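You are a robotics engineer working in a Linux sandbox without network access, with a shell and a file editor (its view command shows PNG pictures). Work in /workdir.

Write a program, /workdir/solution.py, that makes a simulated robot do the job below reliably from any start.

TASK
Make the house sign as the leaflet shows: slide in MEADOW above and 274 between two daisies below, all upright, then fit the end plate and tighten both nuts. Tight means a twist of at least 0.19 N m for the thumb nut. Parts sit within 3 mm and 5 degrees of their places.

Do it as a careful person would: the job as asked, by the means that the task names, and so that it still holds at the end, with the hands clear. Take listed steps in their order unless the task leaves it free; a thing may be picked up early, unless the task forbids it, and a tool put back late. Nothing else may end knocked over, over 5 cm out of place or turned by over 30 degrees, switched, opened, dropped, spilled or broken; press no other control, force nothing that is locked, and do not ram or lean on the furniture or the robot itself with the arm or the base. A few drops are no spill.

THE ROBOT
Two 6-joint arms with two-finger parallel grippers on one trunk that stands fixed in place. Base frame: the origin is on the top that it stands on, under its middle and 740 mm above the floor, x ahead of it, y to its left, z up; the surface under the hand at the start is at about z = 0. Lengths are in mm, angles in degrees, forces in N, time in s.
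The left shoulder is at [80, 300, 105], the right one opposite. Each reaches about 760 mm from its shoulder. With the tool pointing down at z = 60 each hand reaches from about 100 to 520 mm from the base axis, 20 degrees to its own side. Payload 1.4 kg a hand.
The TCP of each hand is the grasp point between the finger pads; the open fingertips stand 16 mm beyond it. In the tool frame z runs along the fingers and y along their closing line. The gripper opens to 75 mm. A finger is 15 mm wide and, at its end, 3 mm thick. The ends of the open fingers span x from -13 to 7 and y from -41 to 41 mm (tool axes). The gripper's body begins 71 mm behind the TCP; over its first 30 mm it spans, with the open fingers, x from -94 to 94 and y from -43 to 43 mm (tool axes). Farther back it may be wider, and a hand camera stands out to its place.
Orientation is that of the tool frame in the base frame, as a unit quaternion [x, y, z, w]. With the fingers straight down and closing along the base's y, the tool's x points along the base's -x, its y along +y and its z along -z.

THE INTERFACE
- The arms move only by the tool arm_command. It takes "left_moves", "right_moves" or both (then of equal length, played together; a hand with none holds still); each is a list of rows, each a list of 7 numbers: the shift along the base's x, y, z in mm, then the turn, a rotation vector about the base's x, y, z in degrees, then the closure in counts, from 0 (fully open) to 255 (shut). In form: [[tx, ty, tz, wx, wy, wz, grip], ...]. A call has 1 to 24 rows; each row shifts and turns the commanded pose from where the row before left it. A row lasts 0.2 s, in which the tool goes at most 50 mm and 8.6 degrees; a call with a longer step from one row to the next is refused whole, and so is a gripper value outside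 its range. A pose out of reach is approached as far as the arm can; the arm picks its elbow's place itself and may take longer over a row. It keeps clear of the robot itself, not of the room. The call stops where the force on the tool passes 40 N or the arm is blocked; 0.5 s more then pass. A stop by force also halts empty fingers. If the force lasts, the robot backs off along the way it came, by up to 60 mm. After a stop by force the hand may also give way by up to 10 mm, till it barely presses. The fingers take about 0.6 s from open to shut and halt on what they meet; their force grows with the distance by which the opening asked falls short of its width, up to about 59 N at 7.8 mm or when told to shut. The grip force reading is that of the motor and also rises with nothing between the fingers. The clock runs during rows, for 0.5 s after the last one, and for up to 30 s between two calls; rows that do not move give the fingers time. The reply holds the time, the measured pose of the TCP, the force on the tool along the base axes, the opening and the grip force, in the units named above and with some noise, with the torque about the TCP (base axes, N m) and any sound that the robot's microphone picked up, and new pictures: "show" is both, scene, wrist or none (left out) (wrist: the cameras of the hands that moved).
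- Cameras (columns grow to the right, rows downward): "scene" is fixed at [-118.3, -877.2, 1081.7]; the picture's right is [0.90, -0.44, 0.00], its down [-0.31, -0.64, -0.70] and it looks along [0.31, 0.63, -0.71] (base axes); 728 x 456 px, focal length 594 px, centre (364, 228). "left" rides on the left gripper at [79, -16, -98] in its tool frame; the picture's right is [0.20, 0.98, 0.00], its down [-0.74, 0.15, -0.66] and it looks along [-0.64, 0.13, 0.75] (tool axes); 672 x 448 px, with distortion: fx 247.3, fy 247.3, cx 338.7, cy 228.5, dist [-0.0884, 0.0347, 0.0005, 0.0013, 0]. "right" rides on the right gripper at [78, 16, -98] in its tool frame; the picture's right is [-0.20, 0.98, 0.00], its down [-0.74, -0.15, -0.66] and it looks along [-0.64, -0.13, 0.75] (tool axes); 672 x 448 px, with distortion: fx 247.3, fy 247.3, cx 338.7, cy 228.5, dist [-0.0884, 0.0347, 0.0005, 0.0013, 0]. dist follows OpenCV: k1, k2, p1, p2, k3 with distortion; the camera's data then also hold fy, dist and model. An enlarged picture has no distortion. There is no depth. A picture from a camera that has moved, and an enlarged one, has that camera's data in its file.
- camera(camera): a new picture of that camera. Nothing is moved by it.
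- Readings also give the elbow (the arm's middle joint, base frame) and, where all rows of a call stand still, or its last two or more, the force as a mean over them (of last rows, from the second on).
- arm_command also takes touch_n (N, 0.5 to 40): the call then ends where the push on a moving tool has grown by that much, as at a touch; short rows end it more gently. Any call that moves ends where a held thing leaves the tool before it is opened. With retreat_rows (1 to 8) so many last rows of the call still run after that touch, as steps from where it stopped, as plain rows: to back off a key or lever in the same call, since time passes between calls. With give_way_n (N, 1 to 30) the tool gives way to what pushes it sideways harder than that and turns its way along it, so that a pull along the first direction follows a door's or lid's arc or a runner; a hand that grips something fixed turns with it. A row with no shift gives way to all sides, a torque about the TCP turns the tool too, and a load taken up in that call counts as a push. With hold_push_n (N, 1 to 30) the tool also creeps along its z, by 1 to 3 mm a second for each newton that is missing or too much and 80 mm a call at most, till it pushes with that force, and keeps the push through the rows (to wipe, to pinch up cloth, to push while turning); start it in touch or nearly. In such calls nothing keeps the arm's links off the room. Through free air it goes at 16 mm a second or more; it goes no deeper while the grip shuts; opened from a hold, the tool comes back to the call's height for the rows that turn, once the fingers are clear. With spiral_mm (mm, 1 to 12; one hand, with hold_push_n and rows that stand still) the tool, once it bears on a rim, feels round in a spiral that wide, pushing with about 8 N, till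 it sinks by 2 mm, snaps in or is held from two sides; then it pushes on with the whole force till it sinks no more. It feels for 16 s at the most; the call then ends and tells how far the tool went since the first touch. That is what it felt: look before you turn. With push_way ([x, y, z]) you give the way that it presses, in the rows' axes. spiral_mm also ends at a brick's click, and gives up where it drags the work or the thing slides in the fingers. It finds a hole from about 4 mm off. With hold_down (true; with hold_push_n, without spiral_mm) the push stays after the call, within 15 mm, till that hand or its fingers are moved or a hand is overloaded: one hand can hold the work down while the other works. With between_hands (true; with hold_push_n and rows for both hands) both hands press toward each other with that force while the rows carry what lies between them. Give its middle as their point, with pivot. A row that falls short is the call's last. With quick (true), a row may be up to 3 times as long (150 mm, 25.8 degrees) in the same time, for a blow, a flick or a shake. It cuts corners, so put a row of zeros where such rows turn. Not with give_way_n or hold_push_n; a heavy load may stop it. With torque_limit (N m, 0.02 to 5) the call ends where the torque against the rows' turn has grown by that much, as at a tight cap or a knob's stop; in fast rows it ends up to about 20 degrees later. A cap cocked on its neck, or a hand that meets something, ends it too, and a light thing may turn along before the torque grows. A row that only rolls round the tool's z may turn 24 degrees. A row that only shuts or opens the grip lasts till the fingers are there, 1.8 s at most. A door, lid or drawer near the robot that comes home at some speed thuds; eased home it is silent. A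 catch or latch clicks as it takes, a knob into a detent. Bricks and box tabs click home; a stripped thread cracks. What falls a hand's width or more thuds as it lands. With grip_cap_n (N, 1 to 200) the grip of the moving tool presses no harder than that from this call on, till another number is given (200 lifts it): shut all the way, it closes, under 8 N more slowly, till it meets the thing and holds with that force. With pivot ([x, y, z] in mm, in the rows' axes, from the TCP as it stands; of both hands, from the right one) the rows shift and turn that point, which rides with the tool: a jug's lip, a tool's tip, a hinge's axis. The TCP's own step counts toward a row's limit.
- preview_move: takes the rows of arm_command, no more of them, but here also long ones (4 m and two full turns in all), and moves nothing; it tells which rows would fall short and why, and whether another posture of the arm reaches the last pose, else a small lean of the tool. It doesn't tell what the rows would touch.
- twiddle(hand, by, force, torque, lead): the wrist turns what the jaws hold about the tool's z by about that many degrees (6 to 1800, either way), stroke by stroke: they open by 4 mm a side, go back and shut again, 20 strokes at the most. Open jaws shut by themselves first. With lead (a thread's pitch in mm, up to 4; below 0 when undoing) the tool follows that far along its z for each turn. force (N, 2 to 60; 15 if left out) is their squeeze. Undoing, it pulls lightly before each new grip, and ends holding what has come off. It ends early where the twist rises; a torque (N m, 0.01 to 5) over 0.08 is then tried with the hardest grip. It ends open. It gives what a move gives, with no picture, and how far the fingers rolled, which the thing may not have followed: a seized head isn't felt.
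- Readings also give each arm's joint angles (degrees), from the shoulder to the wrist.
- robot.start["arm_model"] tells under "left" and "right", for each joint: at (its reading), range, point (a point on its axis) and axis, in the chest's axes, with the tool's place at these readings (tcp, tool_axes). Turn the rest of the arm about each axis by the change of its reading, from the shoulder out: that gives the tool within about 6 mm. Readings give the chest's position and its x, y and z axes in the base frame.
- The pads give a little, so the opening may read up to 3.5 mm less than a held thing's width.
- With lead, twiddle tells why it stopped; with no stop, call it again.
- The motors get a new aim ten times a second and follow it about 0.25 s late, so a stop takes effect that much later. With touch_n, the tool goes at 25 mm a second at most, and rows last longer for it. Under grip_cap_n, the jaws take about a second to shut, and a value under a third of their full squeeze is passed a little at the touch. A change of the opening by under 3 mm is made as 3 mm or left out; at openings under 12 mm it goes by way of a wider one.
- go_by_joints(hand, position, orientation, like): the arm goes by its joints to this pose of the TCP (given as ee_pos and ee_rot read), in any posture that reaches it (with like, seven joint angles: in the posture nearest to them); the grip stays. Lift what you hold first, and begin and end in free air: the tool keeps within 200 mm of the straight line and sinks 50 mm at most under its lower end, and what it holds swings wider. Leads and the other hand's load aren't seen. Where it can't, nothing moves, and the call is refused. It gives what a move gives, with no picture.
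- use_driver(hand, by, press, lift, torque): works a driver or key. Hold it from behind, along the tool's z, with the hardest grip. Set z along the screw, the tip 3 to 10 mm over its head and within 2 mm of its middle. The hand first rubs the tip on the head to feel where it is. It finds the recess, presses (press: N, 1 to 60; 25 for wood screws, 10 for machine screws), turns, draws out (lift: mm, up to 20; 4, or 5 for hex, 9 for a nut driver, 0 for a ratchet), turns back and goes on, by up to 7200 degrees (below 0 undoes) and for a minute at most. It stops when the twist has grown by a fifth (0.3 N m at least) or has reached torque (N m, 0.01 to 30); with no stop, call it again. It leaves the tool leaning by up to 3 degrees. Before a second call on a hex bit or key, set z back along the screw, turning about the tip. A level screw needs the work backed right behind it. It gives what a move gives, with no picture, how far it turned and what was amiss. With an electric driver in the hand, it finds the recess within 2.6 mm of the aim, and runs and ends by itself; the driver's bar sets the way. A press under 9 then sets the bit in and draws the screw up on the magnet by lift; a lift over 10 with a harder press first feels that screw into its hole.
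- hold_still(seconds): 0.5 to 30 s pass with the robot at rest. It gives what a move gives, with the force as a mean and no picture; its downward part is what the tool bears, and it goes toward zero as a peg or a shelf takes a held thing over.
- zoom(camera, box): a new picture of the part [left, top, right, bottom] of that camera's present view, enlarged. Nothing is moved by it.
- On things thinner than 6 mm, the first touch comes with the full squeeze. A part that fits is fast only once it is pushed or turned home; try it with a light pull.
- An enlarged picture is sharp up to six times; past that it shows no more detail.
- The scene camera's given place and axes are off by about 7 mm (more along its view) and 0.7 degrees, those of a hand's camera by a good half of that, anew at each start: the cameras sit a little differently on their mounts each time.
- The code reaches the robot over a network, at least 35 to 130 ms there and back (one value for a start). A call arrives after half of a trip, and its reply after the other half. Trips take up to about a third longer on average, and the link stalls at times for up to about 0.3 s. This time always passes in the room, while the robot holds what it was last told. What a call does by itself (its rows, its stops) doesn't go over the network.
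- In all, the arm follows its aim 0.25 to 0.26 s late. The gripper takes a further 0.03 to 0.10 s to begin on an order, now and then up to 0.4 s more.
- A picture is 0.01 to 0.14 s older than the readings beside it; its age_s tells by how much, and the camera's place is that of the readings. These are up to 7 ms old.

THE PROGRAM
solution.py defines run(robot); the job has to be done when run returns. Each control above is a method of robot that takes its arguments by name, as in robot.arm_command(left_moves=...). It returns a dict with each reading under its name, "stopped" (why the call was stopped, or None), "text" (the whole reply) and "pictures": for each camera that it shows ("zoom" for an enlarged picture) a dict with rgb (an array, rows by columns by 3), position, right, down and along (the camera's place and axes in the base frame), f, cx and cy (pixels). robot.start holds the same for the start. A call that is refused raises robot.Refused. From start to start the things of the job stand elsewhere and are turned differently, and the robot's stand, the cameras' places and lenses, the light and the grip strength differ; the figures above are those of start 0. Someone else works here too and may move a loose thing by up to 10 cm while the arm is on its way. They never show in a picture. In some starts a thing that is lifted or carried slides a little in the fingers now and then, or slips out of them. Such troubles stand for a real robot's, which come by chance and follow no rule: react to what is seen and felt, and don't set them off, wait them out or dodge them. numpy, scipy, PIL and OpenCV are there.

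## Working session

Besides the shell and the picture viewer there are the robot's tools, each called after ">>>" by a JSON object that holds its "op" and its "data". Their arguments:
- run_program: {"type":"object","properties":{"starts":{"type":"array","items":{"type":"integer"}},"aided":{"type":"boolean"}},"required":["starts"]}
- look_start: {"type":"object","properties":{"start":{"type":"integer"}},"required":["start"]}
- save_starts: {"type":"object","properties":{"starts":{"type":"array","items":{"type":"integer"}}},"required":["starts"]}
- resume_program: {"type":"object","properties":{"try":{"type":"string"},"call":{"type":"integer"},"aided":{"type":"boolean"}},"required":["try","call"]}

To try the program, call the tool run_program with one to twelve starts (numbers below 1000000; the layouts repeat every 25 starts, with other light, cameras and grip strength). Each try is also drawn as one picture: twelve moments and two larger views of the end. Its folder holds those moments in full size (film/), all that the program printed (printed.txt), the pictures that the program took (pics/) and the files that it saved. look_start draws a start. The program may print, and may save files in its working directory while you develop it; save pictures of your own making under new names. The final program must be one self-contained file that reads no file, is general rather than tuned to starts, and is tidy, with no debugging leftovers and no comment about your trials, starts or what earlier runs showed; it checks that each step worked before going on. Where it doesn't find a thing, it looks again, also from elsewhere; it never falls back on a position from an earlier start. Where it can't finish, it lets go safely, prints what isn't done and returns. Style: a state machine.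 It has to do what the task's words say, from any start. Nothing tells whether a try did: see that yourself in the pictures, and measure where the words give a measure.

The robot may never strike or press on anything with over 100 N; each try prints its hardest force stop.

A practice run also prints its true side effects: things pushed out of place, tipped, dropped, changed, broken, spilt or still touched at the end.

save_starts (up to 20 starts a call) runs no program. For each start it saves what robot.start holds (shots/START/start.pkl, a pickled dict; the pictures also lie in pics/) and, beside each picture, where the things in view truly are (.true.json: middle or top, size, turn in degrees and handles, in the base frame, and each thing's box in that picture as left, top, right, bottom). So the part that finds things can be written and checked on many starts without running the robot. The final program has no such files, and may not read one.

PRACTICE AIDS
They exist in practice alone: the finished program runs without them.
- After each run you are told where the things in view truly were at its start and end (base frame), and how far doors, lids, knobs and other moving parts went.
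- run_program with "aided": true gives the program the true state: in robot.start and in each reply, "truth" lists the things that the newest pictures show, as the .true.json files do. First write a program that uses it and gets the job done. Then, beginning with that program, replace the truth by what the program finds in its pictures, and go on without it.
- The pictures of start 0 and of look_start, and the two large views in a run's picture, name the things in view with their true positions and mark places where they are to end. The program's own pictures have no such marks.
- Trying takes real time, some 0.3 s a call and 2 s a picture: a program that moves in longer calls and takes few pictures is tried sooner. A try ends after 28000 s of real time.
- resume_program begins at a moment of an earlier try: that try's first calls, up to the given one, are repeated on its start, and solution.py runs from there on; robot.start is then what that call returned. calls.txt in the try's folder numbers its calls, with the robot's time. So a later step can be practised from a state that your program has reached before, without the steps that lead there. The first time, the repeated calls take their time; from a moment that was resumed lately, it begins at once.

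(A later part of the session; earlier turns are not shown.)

View /workdir/runs/004_start13/pics/009_zoom.png

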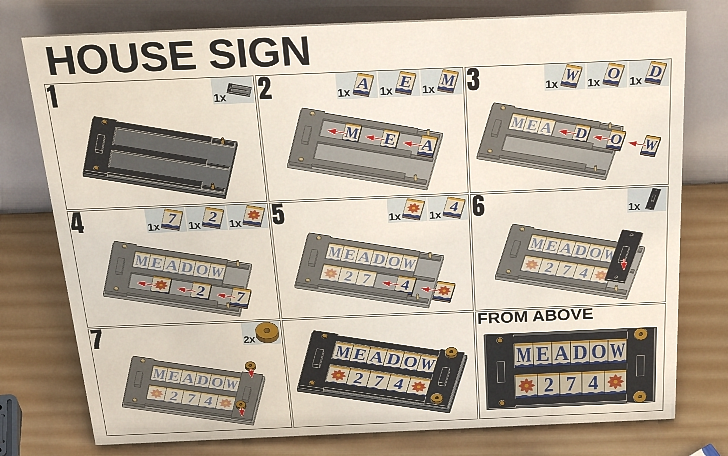

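View /workdir/runs/004_start13/pics/012_zoom.png

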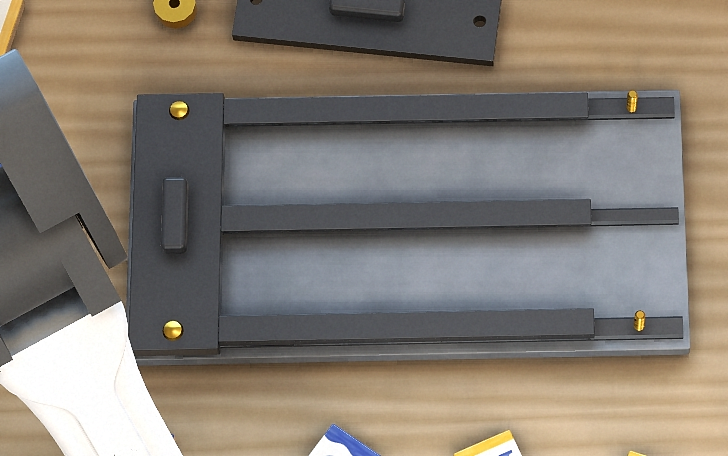

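View /workdir/runs/004_start13/film.png

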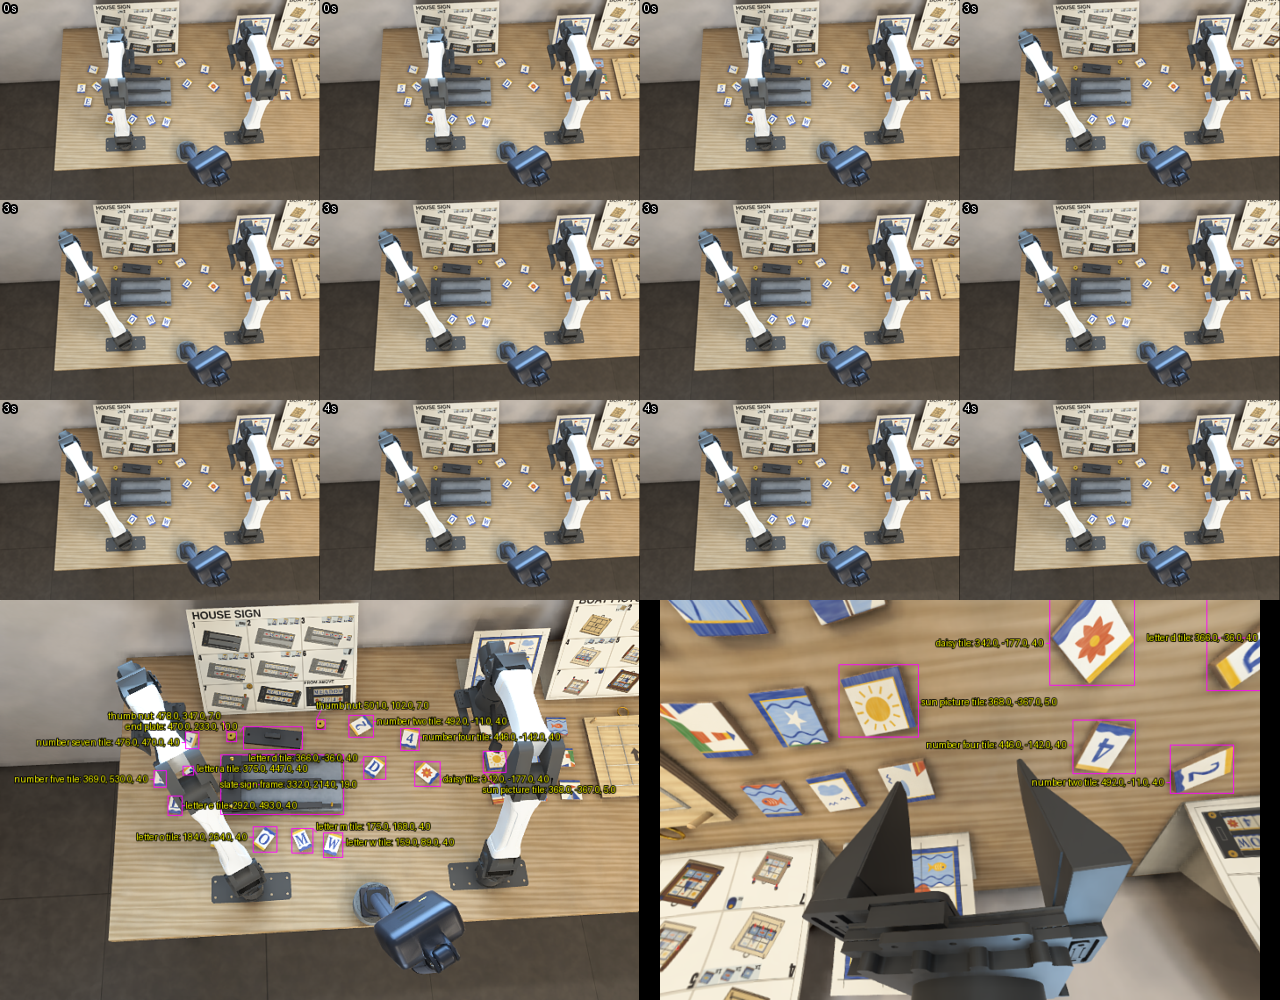

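```bash
cd /workdir; mkdir -p dev; cat > dev/base.py <<'E'
import numpy as np, pickle, time, os
from scipy.spatial.transform import Rotation as Rot
np.set_printoptions(precision=2, suppress=True, linewidth=160)
def down(yaw, tilt=0):
    """tool down, yaw 0 = camera toward robot; tilt>0 leans fingers away from the camera side"""
    R0=np.array([[-1.,0,0],[0,1,0],[0,0,-1]])
    return Rot.from_euler('z',yaw,degrees=True).as_matrix()@Rot.from_euler('y',-tilt,degrees=True).as_matrix()@R0
class Dev:
    def __init__(s,robot):
        s.r=robot; s.last=robot.start; s.log=[]
        s.cmd={h:s.pose(h) for h in ('left','right')}
        s.grip={'left':0,'right':0}
    def pose(s,h):
        return np.array(s.last[h+'_ee_pos'],float), Rot.from_quat(s.last[h+'_ee_rot']).as_matrix()
    def rows(s,h,p,R,step=40,astep=7):
        p0,R0=s.cmd[h]
        d=np.array(p,float)-p0; w=Rot.from_matrix(R@R0.T).as_rotvec(degrees=True)
        n=max(1,int(np.ceil(max(np.linalg.norm(d)/step,np.linalg.norm(w)/astep))))
        return [[*map(float,d/n),*map(float,w/n),s.grip[h]] for _ in range(n)]
    def go(s,h,p,R,step=40,astep=7,still=0,**kw):
        rows=s.rows(h,p,R,step,astep)+[[0,0,0,0,0,0,s.grip[h]]]*still
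        for i in range(0,len(rows),24):
            s.last=s.r.arm_command(**{h+'_moves':rows[i:i+24]},**kw)
            if s.last['stopped']: print('STOP',s.last['stopped']); break
        s.cmd[h]=(np.array(p,float),R)
        return s.last
    def err(s,h):
        p,R=s.pose(h); pc,Rc=s.cmd[h]
        return p-pc, Rot.from_matrix(R@Rc.T).as_rotvec(degrees=True)
    def shot(s,cam,tag='',box=None):
        r=s.r.camera(camera=cam) if box is None else s.r.zoom(camera=cam,box=[int(b) for b in box])
        pic=list(r['pictures'].values())[0]
        s.log.append(dict(tag=tag,cam=cam,pic=pic,read={k:v for k,v in s.last.items() if k not in('pictures','text')},reply={k:v for k,v in r.items() if k!='pictures'}))
        return pic
    def save(s,name='log.pkl'):
        pickle.dump(dict(start=s.r.start,log=s.log),open(name,'wb'))
E
cat > solution.py <<'E'
import sys,os
print(os.getcwd(), os.listdir('.'))
sys.path.insert(0,'/workdir/dev')
from base import *
def run(robot):
    d=Dev(robot); h='left'
    def rep(t):
        e=d.err(h); print(t,'t',d.last['time_s'],'err',e[0],e[1],'q',d.last[h+'_joint angles'],'F',d.last[h+'_wrist_force'])
    d.go(h,[330,100,110],down(0)); rep('a')
    d.go(h,[330,100,110],down(0)); rep('same')
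    d.last=robot.hold_still(seconds=2); rep('hold')
    print(d.last['text'])
    for k in range(8):
        d.go(h,[330+0.5*(k+1),100,110],down(0)); rep('x+.5')
    for k in range(8):
        d.go(h,[334-0.5*(k+1),100,110],down(0)); rep('x-.5')
    for k in range(8):
        d.go(h,[330,100+0.5*(k+1),110],down(0)); rep('y+.5')
    for k in range(8):
        d.go(h,[330,100,110+(k+1)],down(0)); rep('z+1')
    for k in range(8):
        d.go(h,[330,100,118-(k+1)],down(0)); rep('z-1')
    for p,y,t in (([330,100,70],0,0),([330,100,70],-90,0),([330,200,150],0,0),([330,130,70],60,0),([470,233,70],0,0),([400,120,70],0,0)):
        d.go(h,p,down(y,t)); rep('v'); d.shot(h,str((p,y,t)))
    print(d.log[-1]['reply'])
    print(robot.preview_move(left_moves=[[300,0,0,0,0,0,0]]))
    d.save()
E
```

```text
(no output)
```

>>> {"op": "run_program", "data": {"starts": [13]}}

```text
start 13: the program ran to its end; ended at 51 s after 56 calls; force stops 0; side effects: none; picture: runs/005_start13/film.png
truly, at the start (base frame, mm): slate sign frame middle [332.0, 214.0, 19.0], turned -92.0 degrees; letter m tile middle [175.0, 168.0, 4.0], turned -69.0 degrees; letter e tile middle [292.0, 493.0, 4.0], turned -100.0 degrees; letter a tile middle [375.0, 447.0, 4.0], turned -46.0 degrees; letter d tile middle [366.0, -36.0, 4.0], turned -131.0 degrees; letter o tile middle [184.0, 264.0, 4.0], turned 52.0 degrees; letter w tile middle [159.0, 89.0, 4.0], turned -112.0 degrees; daisy tile middle [192.0, 376.0, 4.0], turned 76.0 degrees; number two tile middle [492.0, -11.0, 4.0], turned 30.0 degrees; number seven tile middle [476.0, 470.0, 4.0], turned 163.0 degrees; number four tile middle [446.0, -142.0, 4.0], turned -107.0 degrees; daisy tile middle [342.0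, -177.0, 4.0], turned -46.0 degrees; end plate middle [470.0, 233.0, 10.0], turned -9.0 degrees; thumb nut middle [478.0, 347.0, 7.0], turned -93.0 degrees; thumb nut middle [501.0, 102.0, 7.0], turned -158.0 degrees; sun picture tile middle [368.0, -367.0, 5.0], turned 2.0 degrees
truly, at the end (base frame, mm): slate sign frame middle [332.0, 214.0, 19.0], turned -92.0 degrees; letter m tile middle [175.0, 168.0, 4.0], turned -69.0 degrees; letter e tile middle [292.0, 493.0, 4.0], turned -100.0 degrees; letter a tile middle [375.0, 447.0, 4.0], turned -46.0 degrees; letter d tile middle [366.0, -36.0, 4.0], turned -131.0 degrees; letter o tile middle [184.0, 264.0, 4.0], turned 52.0 degrees; letter w tile middle [159.0, 89.0, 4.0], turned -112.0 degrees; daisy tile middle [192.0, 376.0, 4.0], turned 76.0 degrees; number two tile middle [492.0, -11.0, 4.0], turned 30.0 degrees; number seven tile middle [476.0, 470.0, 4.0], turned 163.0 degrees; number four tile middle [446.0, -142.0, 4.0], turned -107.0 degrees; daisy tile middle [342.0, -177.0, 4.0], turned -46.0 degrees; end plate middle [470.0, 233.0, 10.0], turned -9.0 degrees; thumb nut middle [478.0, 347.0, 7.0], turned -93.0 degrees; thumb nut middle [501.0, 102.0, 7.0], turned -158.0 degrees; sun picture tile middle [368.0, -367.0, 5.0], turned 2.0 degrees
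+1 t 28.2 err [-0.7 -0.2 -1.6] [-0.11  0.34 -0.11] q [32.5, 22.5, 0.0, 80.2, 77.6, 89.7, 32.3] F [-0.6, 0.8, -1.0]
z+1 t 29.0 err [-0.6 -0.3 -2.6] [-0.11  0.34 -0.11] q [32.5, 22.5, 0.0, 80.2, 77.6, 89.7, 32.3] F [-0.3, 0.5, -0.9]
z+1 t 29.8 err [-0.7 -0.2 -1.8] [-0.11  0.46 -0.11] q [32.4, 22.5, 0.0, 79.7, 78.1, 89.7, 32.3] F [-1.1, 1.4, -1.8]
z+1 t 30.6 err [-1.2 -0.2 -2.4] [ 0.    0.57 -0.11] q [32.5, 22.6, 0.0, 79.7, 78.2, 89.7, 32.3] F [-2.3, 1.2, 0.3]
z-1 t 31.4 err [-1.  -0.3 -1.4] [ 0.    0.46 -0.11] q [32.5, 22.5, 0.0, 79.7, 78.2, 89.7, 32.3] F [0.3, 0.2, -0.2]
z-1 t 32.2 err [-1.  -0.5 -0.4] [-0.11  0.46 -0.23] q [32.5, 22.5, 0.0, 79.7, 78.2, 89.7, 32.3] F [0.3, -0.5, 0.0]
z-1 t 33.0 err [-0.8 -0.5  0.6] [-0.11  0.34 -0.11] q [32.5, 22.5, 0.0, 79.7, 78.1, 89.7, 32.3] F [3.4, -1.2, 0.6]
z-1 t 33.8 err [-0.5 -1.   1. ] [-0.23  0.34 -0.23] q [32.5, 22.5, 0.0, 79.8, 77.8, 89.7, 32.4] F [-0.1, -0.4, 0.5]
z-1 t 34.6 err [-0.3 -0.4  0.8] [-0.11  0.34 -0.11] q [32.5, 22.5, 0.0, 80.1, 77.6, 89.7, 32.3] F [1.3, -0.2, 0.0]
z-1 t 35.4 err [-0.3 -0.4  1.7] [-0.11  0.34 -0.11] q [32.5, 22.5, 0.0, 80.1, 77.6, 89.7, 32.3] F [0.7, 0.0, 0.5]
z-1 t 36.2 err [-0.2 -0.6  0.8] [-0.11  0.34 -0.11] q [32.5, 22.5, 0.0, 80.5, 77.1, 89.7, 32.4] F [0.2, -1.8, 0.2]
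z-1 t 37.0 err [-0.4 -0.9  0.8] [-0.11  0.34 -0.23] q [32.5, 22.5, 0.0, 80.8, 76.9, 89.7, 32.4] F [1.9, -0.9, 0.4]
v t 37.8 err [ 0.6 -0.9  5.5] [-0.46 -0.34 -0.11] q [32.4, 22.5, 0.0, 88.8, 68.2, 89.7, 32.4] F [2.5, -1.0, 1.5]
v t 41.1 err [ 0.5  0.8 -1.8] [0.32 0.16 0.49] q [42.0, 21.5, 0.0, 91.9, 67.0, 90.1, -47.5] F [0.9, -1.3, -0.4]
v t 44.4 err [-0.5  0.8 -3.8] [ 0.46  0.8  -0.8 ] q [17.7, 13.5, 0.0, 84.8, 82.6, 90.1, 17.0] F [-0.1, 1.4, -0.9]
v t 46.9 err [ 1.  -0.1 -1.3] [ 0.28  0.43 -0.1 ] q [24.3, 12.5, 0.0, 103.6, 64.5, 90.0, 84.2] F [-0.4, -0.9, 0.2]
v t 49.4 err [-0.3 -0.9  2.2] [ 0.34 -0.23  0.23] q [8.6, 44.9, 0.0, 54.1, 80.7, 90.3, 8.8] F [-4.5, 0.4, -0.5]
v t 51.0 err [ 0.6 -0.2 -4.9] [ 0.23  0.69 -0.46] q [25.1, 36.2, 0.0, 70.6, 73.9, 89.9, 24.8] F [2.7, -0.8, -0.3]
{'stopped': None, 'text': 'taken', 'taken': ''}
{'stopped': None, 'text': 'left hand would fall short: row 1 (row 1: joint 4 at its end (1 is at the shoulder); short by 237.0 mm and 0.0 degrees; no clear posture reaches the last pose from here)', 'left hand would fall short': 'row 1 (row 1: joint 4 at its end (1 is at the shoulder); short by 237.0 mm and 0.0 degrees; no clear posture reaches the last pose from here)', 'pictures': {}}
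```

```bash
cd /workdir; cut -c1-170 runs/005_start13/printed.txt | head -62; ls runs/005_start13 runs/005_start13/pics .
```

```text
/workdir/runs/005_start13 ['.link', 'solution.py', 'printed.txt']
a t 1.8 err [-1.8  0.4  3.7] [-0.46  0.23 -0.34] q [32.5, 21.9, 0.0, 80.9, 77.1, 89.6, 32.0] F [-1.6, 1.9, -1.0]
same t 2.6 err [-1.8  0.1  3.8] [-0.46  0.23 -0.46] q [32.5, 21.9, 0.0, 80.9, 77.1, 89.6, 32.0] F [-1.9, 0.4, 0.0]
hold t 5.2 err [-1.7  0.   3.9] [-0.46  0.11 -0.46] q [32.5, 21.9, 0.0, 80.9, 77.1, 89.6, 32.0] F [-1.1, 1.6, -0.2]
time_s: 5.2
left_ee_pos: [328.3, 100.0, 113.9]
left_ee_rot: [0.004, 1.0, -0.004, -0.001]
left_wrist_force: [-1.1, 1.6, -0.2]
left_mean force: [-1.2, 1.07, -0.63]
left_moment: [-0.02, 0.01, 0.0]
left_finger_gap: 74.9
left_grasp_force: 0.1
left_joint angles: [32.5, 21.9, 0.0, 80.9, 77.1, 89.6, 32.0]
left_elbow: [160.0, 236.1, 349.9]
right_ee_pos: [396.6, -296.0, 121.0]
right_ee_rot: [0.004, 1.0, 0.003, -0.016]
right_wrist_force: [0.6, -0.7, -0.5]
right_mean force: [0.04, 0.04, -0.01]
right_moment: [0.02, -0.01, 0.01]
right_finger_gap: 74.9
right_grasp_force: 0.0
right_joint angles: [0.4, 26.3, 0.0, 73.4, 82.2, 89.7, 0.9]
right_elbow: [197.0, -298.9, 342.0]
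chest position: [0.0, -0.1, 105.0]
chest axes: [[1.0, 0.0, 0.0], [0.0, 1.0, 0.0], [0.0, 0.0, 1.0]]
x+.5 t 6.0 err [-1.8 -0.4  3.2] [-0.34  0.11 -0.34] q [32.5, 22.0, 0.0, 80.9, 77.0, 89.7, 32.3] F [-0.7, -0.6, 0.3]
x+.5 t 6.8 err [-2.2 -0.2  3.2] [-0.34  0.11 -0.23] q [32.5, 22.0, 0.0, 80.9, 77.0, 89.7, 32.2] F [-0.4, 1.3, -1.3]
x+.5 t 7.6 err [-2.2  0.1  2.1] [-0.23  0.34 -0.23] q [32.4, 22.3, 0.0, 80.9, 77.0, 89.7, 32.2] F [-1.1, 0.6, -0.2]
x+.5 t 8.4 err [-2.5  0.2  2.1] [-0.23  0.34 -0.23] q [32.4, 22.3, 0.0, 80.9, 77.0, 89.7, 32.2] F [-1.7, 1.4, -1.1]
x+.5 t 9.2 err [-2.7  0.1  1.3] [-0.23  0.46 -0.11] q [32.4, 22.5, 0.0, 80.7, 77.0, 89.7, 32.2] F [-0.4, 1.2, 0.0]
x+.5 t 10.0 err [-3.   0.1  1.3] [-0.23  0.46 -0.11] q [32.3, 22.5, 0.0, 80.7, 77.0, 89.7, 32.2] F [-1.7, 0.9, -1.1]
x+.5 t 10.8 err [-2.5 -0.5  1.3] [-0.23  0.34 -0.11] q [32.4, 22.7, 0.0, 80.4, 77.1, 89.7, 32.2] F [-2.7, 1.1, -1.2]
x+.5 t 11.6 err [-2.7 -0.5  1.5] [-0.23  0.23 -0.11] q [32.3, 22.7, 0.0, 80.3, 77.0, 89.7, 32.2] F [-2.0, 1.1, -1.4]
x-.5 t 12.4 err [-2.1 -0.5  1.5] [-0.23  0.23 -0.11] q [32.3, 22.7, 0.0, 80.3, 77.0, 89.7, 32.2] F [-1.1, 0.8, -0.5]
x-.5 t 13.2 err [-1.3 -0.6  1.6] [-0.34  0.23 -0.11] q [32.3, 22.7, 0.0, 80.3, 77.0, 89.7, 32.2] F [0.6, 0.2, -1.0]
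x-.5 t 13.9 err [-0.9 -0.7  1.6] [-0.34  0.23 -0.11] q [32.3, 22.7, 0.0, 80.4, 77.0, 89.7, 32.2] F [-1.3, -0.3, 0.3]
x-.5 t 14.8 err [-0.4 -0.7  1.6] [-0.34  0.23 -0.11] q [32.3, 22.7, 0.0, 80.4, 77.0, 89.7, 32.2] F [0.4, -0.5, 0.9]
x-.5 t 15.5 err [-0.8 -1.1  1.6] [-0.23  0.23 -0.23] q [32.4, 22.6, 0.0, 80.5, 76.9, 89.7, 32.2] F [1.1, -0.8, 0.7]
x-.5 t 16.3 err [-0.3 -1.1  1.5] [-0.23  0.23 -0.23] q [32.4, 22.7, 0.0, 80.5, 76.9, 89.7, 32.2] F [0.1, 0.3, 0.4]
x-.5 t 17.1 err [ 0.1 -1.1  1.5] [-0.23  0.23 -0.23] q [32.4, 22.7, 0.0, 80.5, 76.9, 89.7, 32.2] F [0.7, -0.6, 0.7]
x-.5 t 17.9 err [-0.1 -0.8  0.2] [-0.11  0.34 -0.23] q [32.5, 22.6, 0.0, 80.7, 76.9, 89.7, 32.2] F [1.3, -1.0, 0.0]
y+.5 t 18.7 err [ 0.2 -1.   0.2] [-0.11  0.34 -0.23] q [32.4, 22.7, 0.0, 80.7, 76.9, 89.7, 32.2] F [0.9, -0.9, 0.2]
y+.5 t 19.5 err [ 0.  -1.4  0. ] [-0.11  0.46 -0.23] q [32.4, 22.6, 0.0, 80.8, 76.9, 89.7, 32.2] F [0.8, -2.2, 0.4]
y+.5 t 20.3 err [-0.7 -1.1 -0.8] [ 0.    0.57 -0.11] q [32.4, 22.6, 0.0, 81.0, 76.8, 89.7, 32.2] F [0.5, -0.7, 1.2]
y+.5 t 21.1 err [-0.5 -1.1 -0.7] [ 0.    0.57 -0.11] q [32.3, 22.6, 0.0, 81.0, 76.9, 89.7, 32.2] F [0.8, -0.7, 0.9]
y+.5 t 21.9 err [-0.5 -1.7 -0.7] [ 0.    0.57 -0.11] q [32.3, 22.6, 0.0, 81.1, 76.9, 89.7, 32.2] F [1.6, -1.0, 0.2]
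y+.5 t 22.7 err [-0.3 -2.2 -1.5] [ 0.    0.57 -0.11] q [32.3, 22.6, 0.0, 81.2, 76.7, 89.7, 32.2] F [0.8, -1.2, 1.5]
y+.5 t 23.5 err [-0.9 -2.  -2.2] [0.11 0.69 0.  ] q [32.2, 22.5, 0.0, 81.5, 76.6, 89.7, 32.2] F [0.5, -0.9, 0.4]
y+.5 t 24.3 err [-0.9 -2.4 -2.1] [0.11 0.69 0.  ] q [32.2, 22.5, 0.0, 81.5, 76.6, 89.7, 32.2] F [0.9, -0.8, 0.0]
z+1 t 25.1 err [-1.8  0.3 -2.9] [ 0.11  0.69 -0.11] q [32.5, 22.5, 0.0, 81.5, 76.7, 89.7, 32.4] F [-1.0, 1.1, 0.3]
z+1 t 25.9 err [-0.7 -0.1 -2.2] [ 0.    0.46 -0.11] q [32.5, 22.5, 0.0, 81.0, 76.9, 89.7, 32.3] F [-0.3, 1.0, -1.1]
z+1 t 26.6 err [-1.  -0.2 -2.4] [ 0.    0.57 -0.23] q [32.5, 22.6, 0.0, 80.8, 77.1, 89.7, 32.4] F [-1.9, 0.7, 0.0]
z+1 t 27.4 err [-1.1  0.1 -3.2] [ 0.    0.57 -0.11] q [32.5, 22.5, 0.0, 80.8, 77.1, 89.7, 32.3] F [-1.4, 1.2, -1.0]
z+1 t 28.2 err [-0.7 -0.2 -1.6] [-0.11  0.34 -0.11] q [32.5, 22.5, 0.0, 80.2, 77.6, 89.7, 32.3] F [-0.6, 0.8, -1.0]
z+1 t 29.0 err [-0.6 -0.3 -2.6] [-0.11  0.34 -0.11] q [32.5, 22.5, 0.0, 80.2, 77.6, 89.7, 32.3] F [-0.3, 0.5, -0.9]
z+1 t 29.8 err [-0.7 -0.2 -1.8] [-0.11  0.46 -0.11] q [32.4, 22.5, 0.0, 79.7, 78.1, 89.7, 32.3] F [-1.1, 1.4, -1.8]
z+1 t 30.6 err [-1.2 -0.2 -2.4] [ 0.    0.57 -0.11] q [32.5, 22.6, 0.0, 79.7, 78.2, 89.7, 32.3] F [-2.3, 1.2, 0.3]
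z-1 t 31.4 err [-1.  -0.3 -1.4] [ 0.    0.46 -0.11] q [32.5, 22.5, 0.0, 79.7, 78.2, 89.7, 32.3] F [0.3, 0.2, -0.2]
z-1 t 32.2 err [-1.  -0.5 -0.4] [-0.11  0.46 -0.23] q [32.5, 22.5, 0.0, 79.7, 78.2, 89.7, 32.3] F [0.3, -0.5, 0.0]
z-1 t 33.0 err [-0.8 -0.5  0.6] [-0.11  0.34 -0.11] q [32.5, 22.5, 0.0, 79.7, 78.1, 89.7, 32.3] F [3.4, -1.2, 0.6]
z-1 t 33.8 err [-0.5 -1.   1. ] [-0.23  0.34 -0.23] q [32.5, 22.5, 0.0, 79.8, 77.8, 89.7, 32.4] F [-0.1, -0.4, 0.5]
z-1 t 34.6 err [-0.3 -0.4  0.8] [-0.11  0.34 -0.11] q [32.5, 22.5, 0.0, 80.1, 77.6, 89.7, 32.3] F [1.3, -0.2, 0.0]
.:
dev
pics
runs
shots
solution.py
start0
tmp

runs/005_start13:
calls.txt
film
film.png
log.pkl
pics
printed.txt
solution.py

runs/005_start13/pics:
000_left.json
000_left.png
000_right.json
000_right.png
000_scene.json
000_scene.png
051_left.json
051_left.png
054_left.json
054_left.png
056_left.json
056_left.png
059_left.json
059_left.png
061_left.json
061_left.png
063_left.json
063_left.png
```

```bash
cd /workdir; cat > dev/mont.py <<'E'
import sys,cv2,numpy as np
out=sys.argv[1]; cols=int(sys.argv[2]); sc=float(sys.argv[3]); fs=sys.argv[4:]
ims=[]
for f in fs:
    im=cv2.imread(f); im=cv2.resize(im,None,fx=sc,fy=sc,interpolation=cv2.INTER_AREA if sc<1 else cv2.INTER_CUBIC)
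    cv2.putText(im,f.split('/')[-1][:-4],(4,14),0,0.45,(0,255,255),1); ims.append(im)
H=max(i.shape[0] for i in ims);W=max(i.shape[1] for i in ims)
rows=(len(ims)+cols-1)//cols
M=np.zeros((rows*H,cols*W,3),np.uint8)
for k,i in enumerate(ims): M[k//cols*H:k//cols*H+i.shape[0],k%cols*W:k%cols*W+i.shape[1]]=i
cv2.imwrite(out,M)
E
python3 dev/mont.py tmp/a.png 2 1 runs/005_start13/pics/0[56]*_left.png
```

```text
(no output)
```

View /workdir/tmp/a.png

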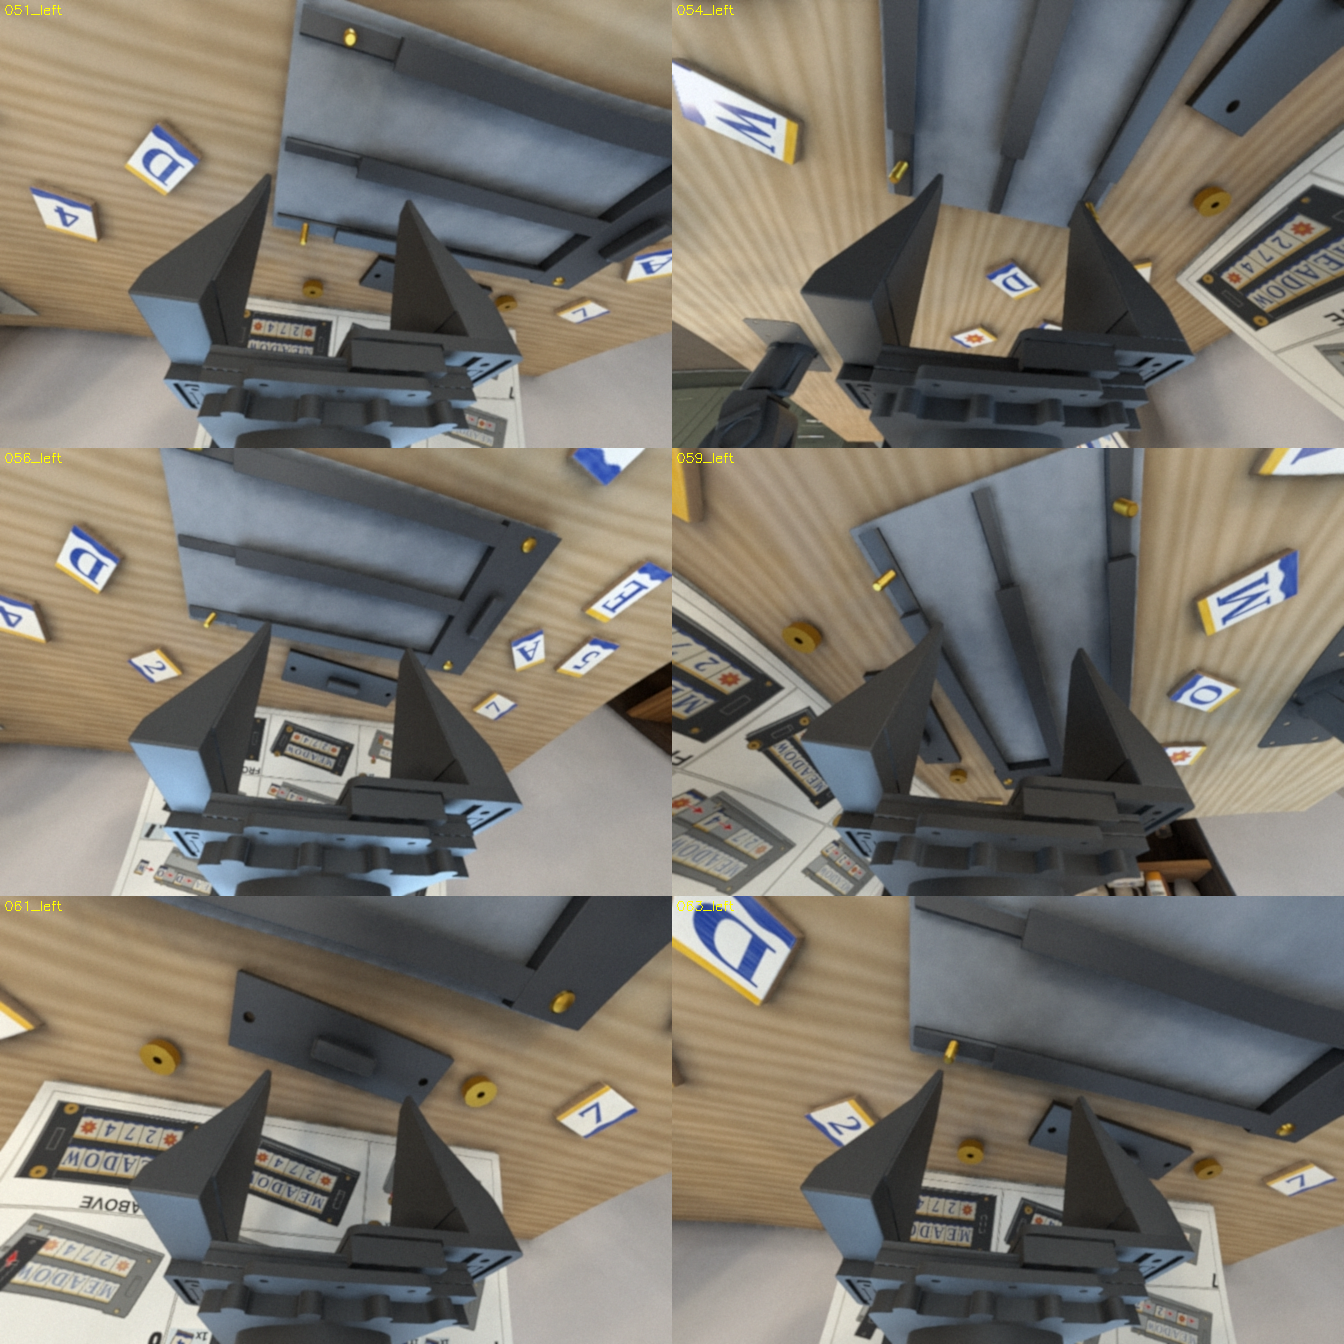

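```bash
cd /workdir; cat >> dev/base.py <<'E'
import cv2
def project(pic,P):
    P=np.atleast_2d(np.array(P,float))-pic['position']
    c=np.stack([P@pic['right'],P@pic['down'],P@pic['along']],1)
    K=np.array([[pic['f'],0,pic['cx']],[0,pic.get('fy',pic['f']),pic['cy']],[0,0,1]])
    return cv2.projectPoints(c,np.zeros(3),np.zeros(3),K,np.array(pic.get('dist',[0]*5),float))[0][:,0]
def zoomat(d,cam,P,w,tag='',pic=None):
    pic=pic or d.shot(cam,tag)
    u,v=project(pic,P)[0]; H,W=pic['rgb'].shape[:2]; hh=w*H/W
    l=np.clip(u-w/2,0,W-w); t=np.clip(v-hh/2,0,H-hh)
    d.shot(cam,tag,[l,t,l+w,t+hh]); return pic
E
cat > solution.py <<'E'
import sys,os
sys.path.insert(0,'/workdir/dev')
from base import *
def run(robot):
    d=Dev(robot); h='left'
    d.go(h,[330,200,120],down(0))
    d.go(h,[330,60,110],down(60,20))
    d.go(h,[330,70,70],down(70,30),still=1); print(d.err(h))
    p=zoomat(d,h,[327,70,20],336,'end')
    zoomat(d,h,[327,80,20],130,'end',p)
    zoomat(d,h,[260,90,20],130,'end',p)
    zoomat(d,h,[395,80,20],130,'end',p)
    d.go(h,[330,100,110],down(0))
    d.go(h,[400,100,70],down(0),still=1)
    p=zoomat(d,h,[395,80,20],130,'side')
    zoomat(d,h,[501,102,7],112,'nut',p)
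    d.go(h,[500,233,60],down(0,10),still=1)
    p=zoomat(d,h,[470,233,10],300,'plate')
    zoomat(d,h,[470,233,10],120,'plate',p)
    zoomat(d,h,[478,347,7],112,'nut',p)
    d.go(h,[350,330,90],down(0),still=1)
    p=zoomat(d,h,[337,345,20],400,'closed')
    d.go(h,[350,230,140],down(0),still=1)
    for g in (0,128,255):
        d.grip[h]=g; d.go(h,[350,230,140],down(0),still=3); print(g,d.last['left_finger_gap'],d.last['left_grasp_force'])
        d.shot(h,'fing')
        d.shot(h,'fing',[230,140,440,280])
    d.grip[h]=0
    d.go(h,[330,0,140],down(90,60),still=1)
    zoomat(d,'scene',[330,0,140],200,'hand')
    d.go(h,[330,0,140],down(0,60),still=1)
    d.save()
E
```

```text
(no output)
```

>>> {"op": "run_program", "data": {"starts": [13]}}

```text
start 13: the program ran to its end; ended at 27 s after 35 calls; force stops 0; side effects: none; picture: runs/006_start13/film.png
truly, at the start (base frame, mm): slate sign frame middle [332.0, 214.0, 19.0], turned -92.0 degrees; letter m tile middle [175.0, 168.0, 4.0], turned -69.0 degrees; letter e tile middle [292.0, 493.0, 4.0], turned -100.0 degrees; letter a tile middle [375.0, 447.0, 4.0], turned -46.0 degrees; letter d tile middle [366.0, -36.0, 4.0], turned -131.0 degrees; letter o tile middle [184.0, 264.0, 4.0], turned 52.0 degrees; letter w tile middle [159.0, 89.0, 4.0], turned -112.0 degrees; daisy tile middle [192.0, 376.0, 4.0], turned 76.0 degrees; number two tile middle [492.0, -11.0, 4.0], turned 30.0 degrees; number seven tile middle [476.0, 470.0, 4.0], turned 163.0 degrees; number four tile middle [446.0, -142.0, 4.0], turned -107.0 degrees; daisy tile middle [342.0, -177.0, 4.0], turned -46.0 degrees; end plate middle [470.0, 233.0, 10.0], turned -9.0 degrees; thumb nut middle [478.0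, 347.0, 7.0], turned -93.0 degrees; thumb nut middle [501.0, 102.0, 7.0], turned -158.0 degrees; sun picture tile middle [368.0, -367.0, 5.0], turned 2.0 degrees
truly, at the end (base frame, mm): slate sign frame middle [332.0, 214.0, 19.0], turned -92.0 degrees; letter m tile middle [175.0, 168.0, 4.0], turned -69.0 degrees; letter e tile middle [292.0, 493.0, 4.0], turned -100.0 degrees; letter a tile middle [375.0, 447.0, 4.0], turned -46.0 degrees; letter d tile middle [366.0, -36.0, 4.0], turned -131.0 degrees; letter o tile middle [184.0, 264.0, 4.0], turned 52.0 degrees; letter w tile middle [159.0, 89.0, 4.0], turned -112.0 degrees; number two tile middle [492.0, -11.0, 4.0], turned 30.0 degrees; number seven tile middle [476.0, 470.0, 4.0], turned 163.0 degrees; number four tile middle [446.0, -142.0, 4.0], turned -107.0 degrees; daisy tile middle [342.0, -177.0, 4.0], turned -46.0 degrees; end plate middle [470.0, 233.0, 10.0], turned -9.0 degrees; thumb nut middle [478.0, 347.0, 7.0], turned -93.0 degrees; thumb nut middle [501.0, 102.0, 7.0], turned -158.0 degrees; sun picture tile middle [368.0, -367.0, 5.0], turned 2.0 degrees; cloud picture tile middle [462.0, -367.0, 5.0], turned -177.0 degrees
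(array([ 1.7, -3. ,  9.3]), array([-2.32,  0.6 , -1.81]))
0 74.9 0.0
128 37.1 0.1
255 0.0 43.6
```

```bash
cd /workdir; R=$(ls -d runs/*|tail -1); cat $R/printed.txt; ls $R/pics/*.png; python3 dev/mont.py tmp/a.png 2 1 $(ls $R/pics/*zoom.png | head -6); python3 dev/mont.py tmp/b.png 2 1 $(ls $R/pics/*zoom.png | tail -n +7)
```

```text
(array([ 1.7, -3. ,  9.3]), array([-2.32,  0.6 , -1.81]))
0 74.9 0.0
128 37.1 0.1
255 0.0 43.6
runs/006_start13/pics/000_left.png
runs/006_start13/pics/000_right.png
runs/006_start13/pics/000_scene.png
runs/006_start13/pics/004_left.png
runs/006_start13/pics/005_zoom.png
runs/006_start13/pics/006_zoom.png
runs/006_start13/pics/008_zoom.png
runs/006_start13/pics/009_zoom.png
runs/006_start13/pics/012_left.png
runs/006_start13/pics/013_zoom.png
runs/006_start13/pics/014_zoom.png
runs/006_start13/pics/017_left.png
runs/006_start13/pics/018_zoom.png
runs/006_start13/pics/019_zoom.png
runs/006_start13/pics/020_zoom.png
runs/006_start13/pics/022_left.png
runs/006_start13/pics/023_zoom.png
runs/006_start13/pics/027_left.png
runs/006_start13/pics/028_zoom.png
runs/006_start13/pics/030_left.png
runs/006_start13/pics/031_zoom.png
runs/006_start13/pics/033_left.png
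runs/006_start13/pics/034_zoom.png
runs/006_start13/pics/037_scene.png
runs/006_start13/pics/038_zoom.png
```

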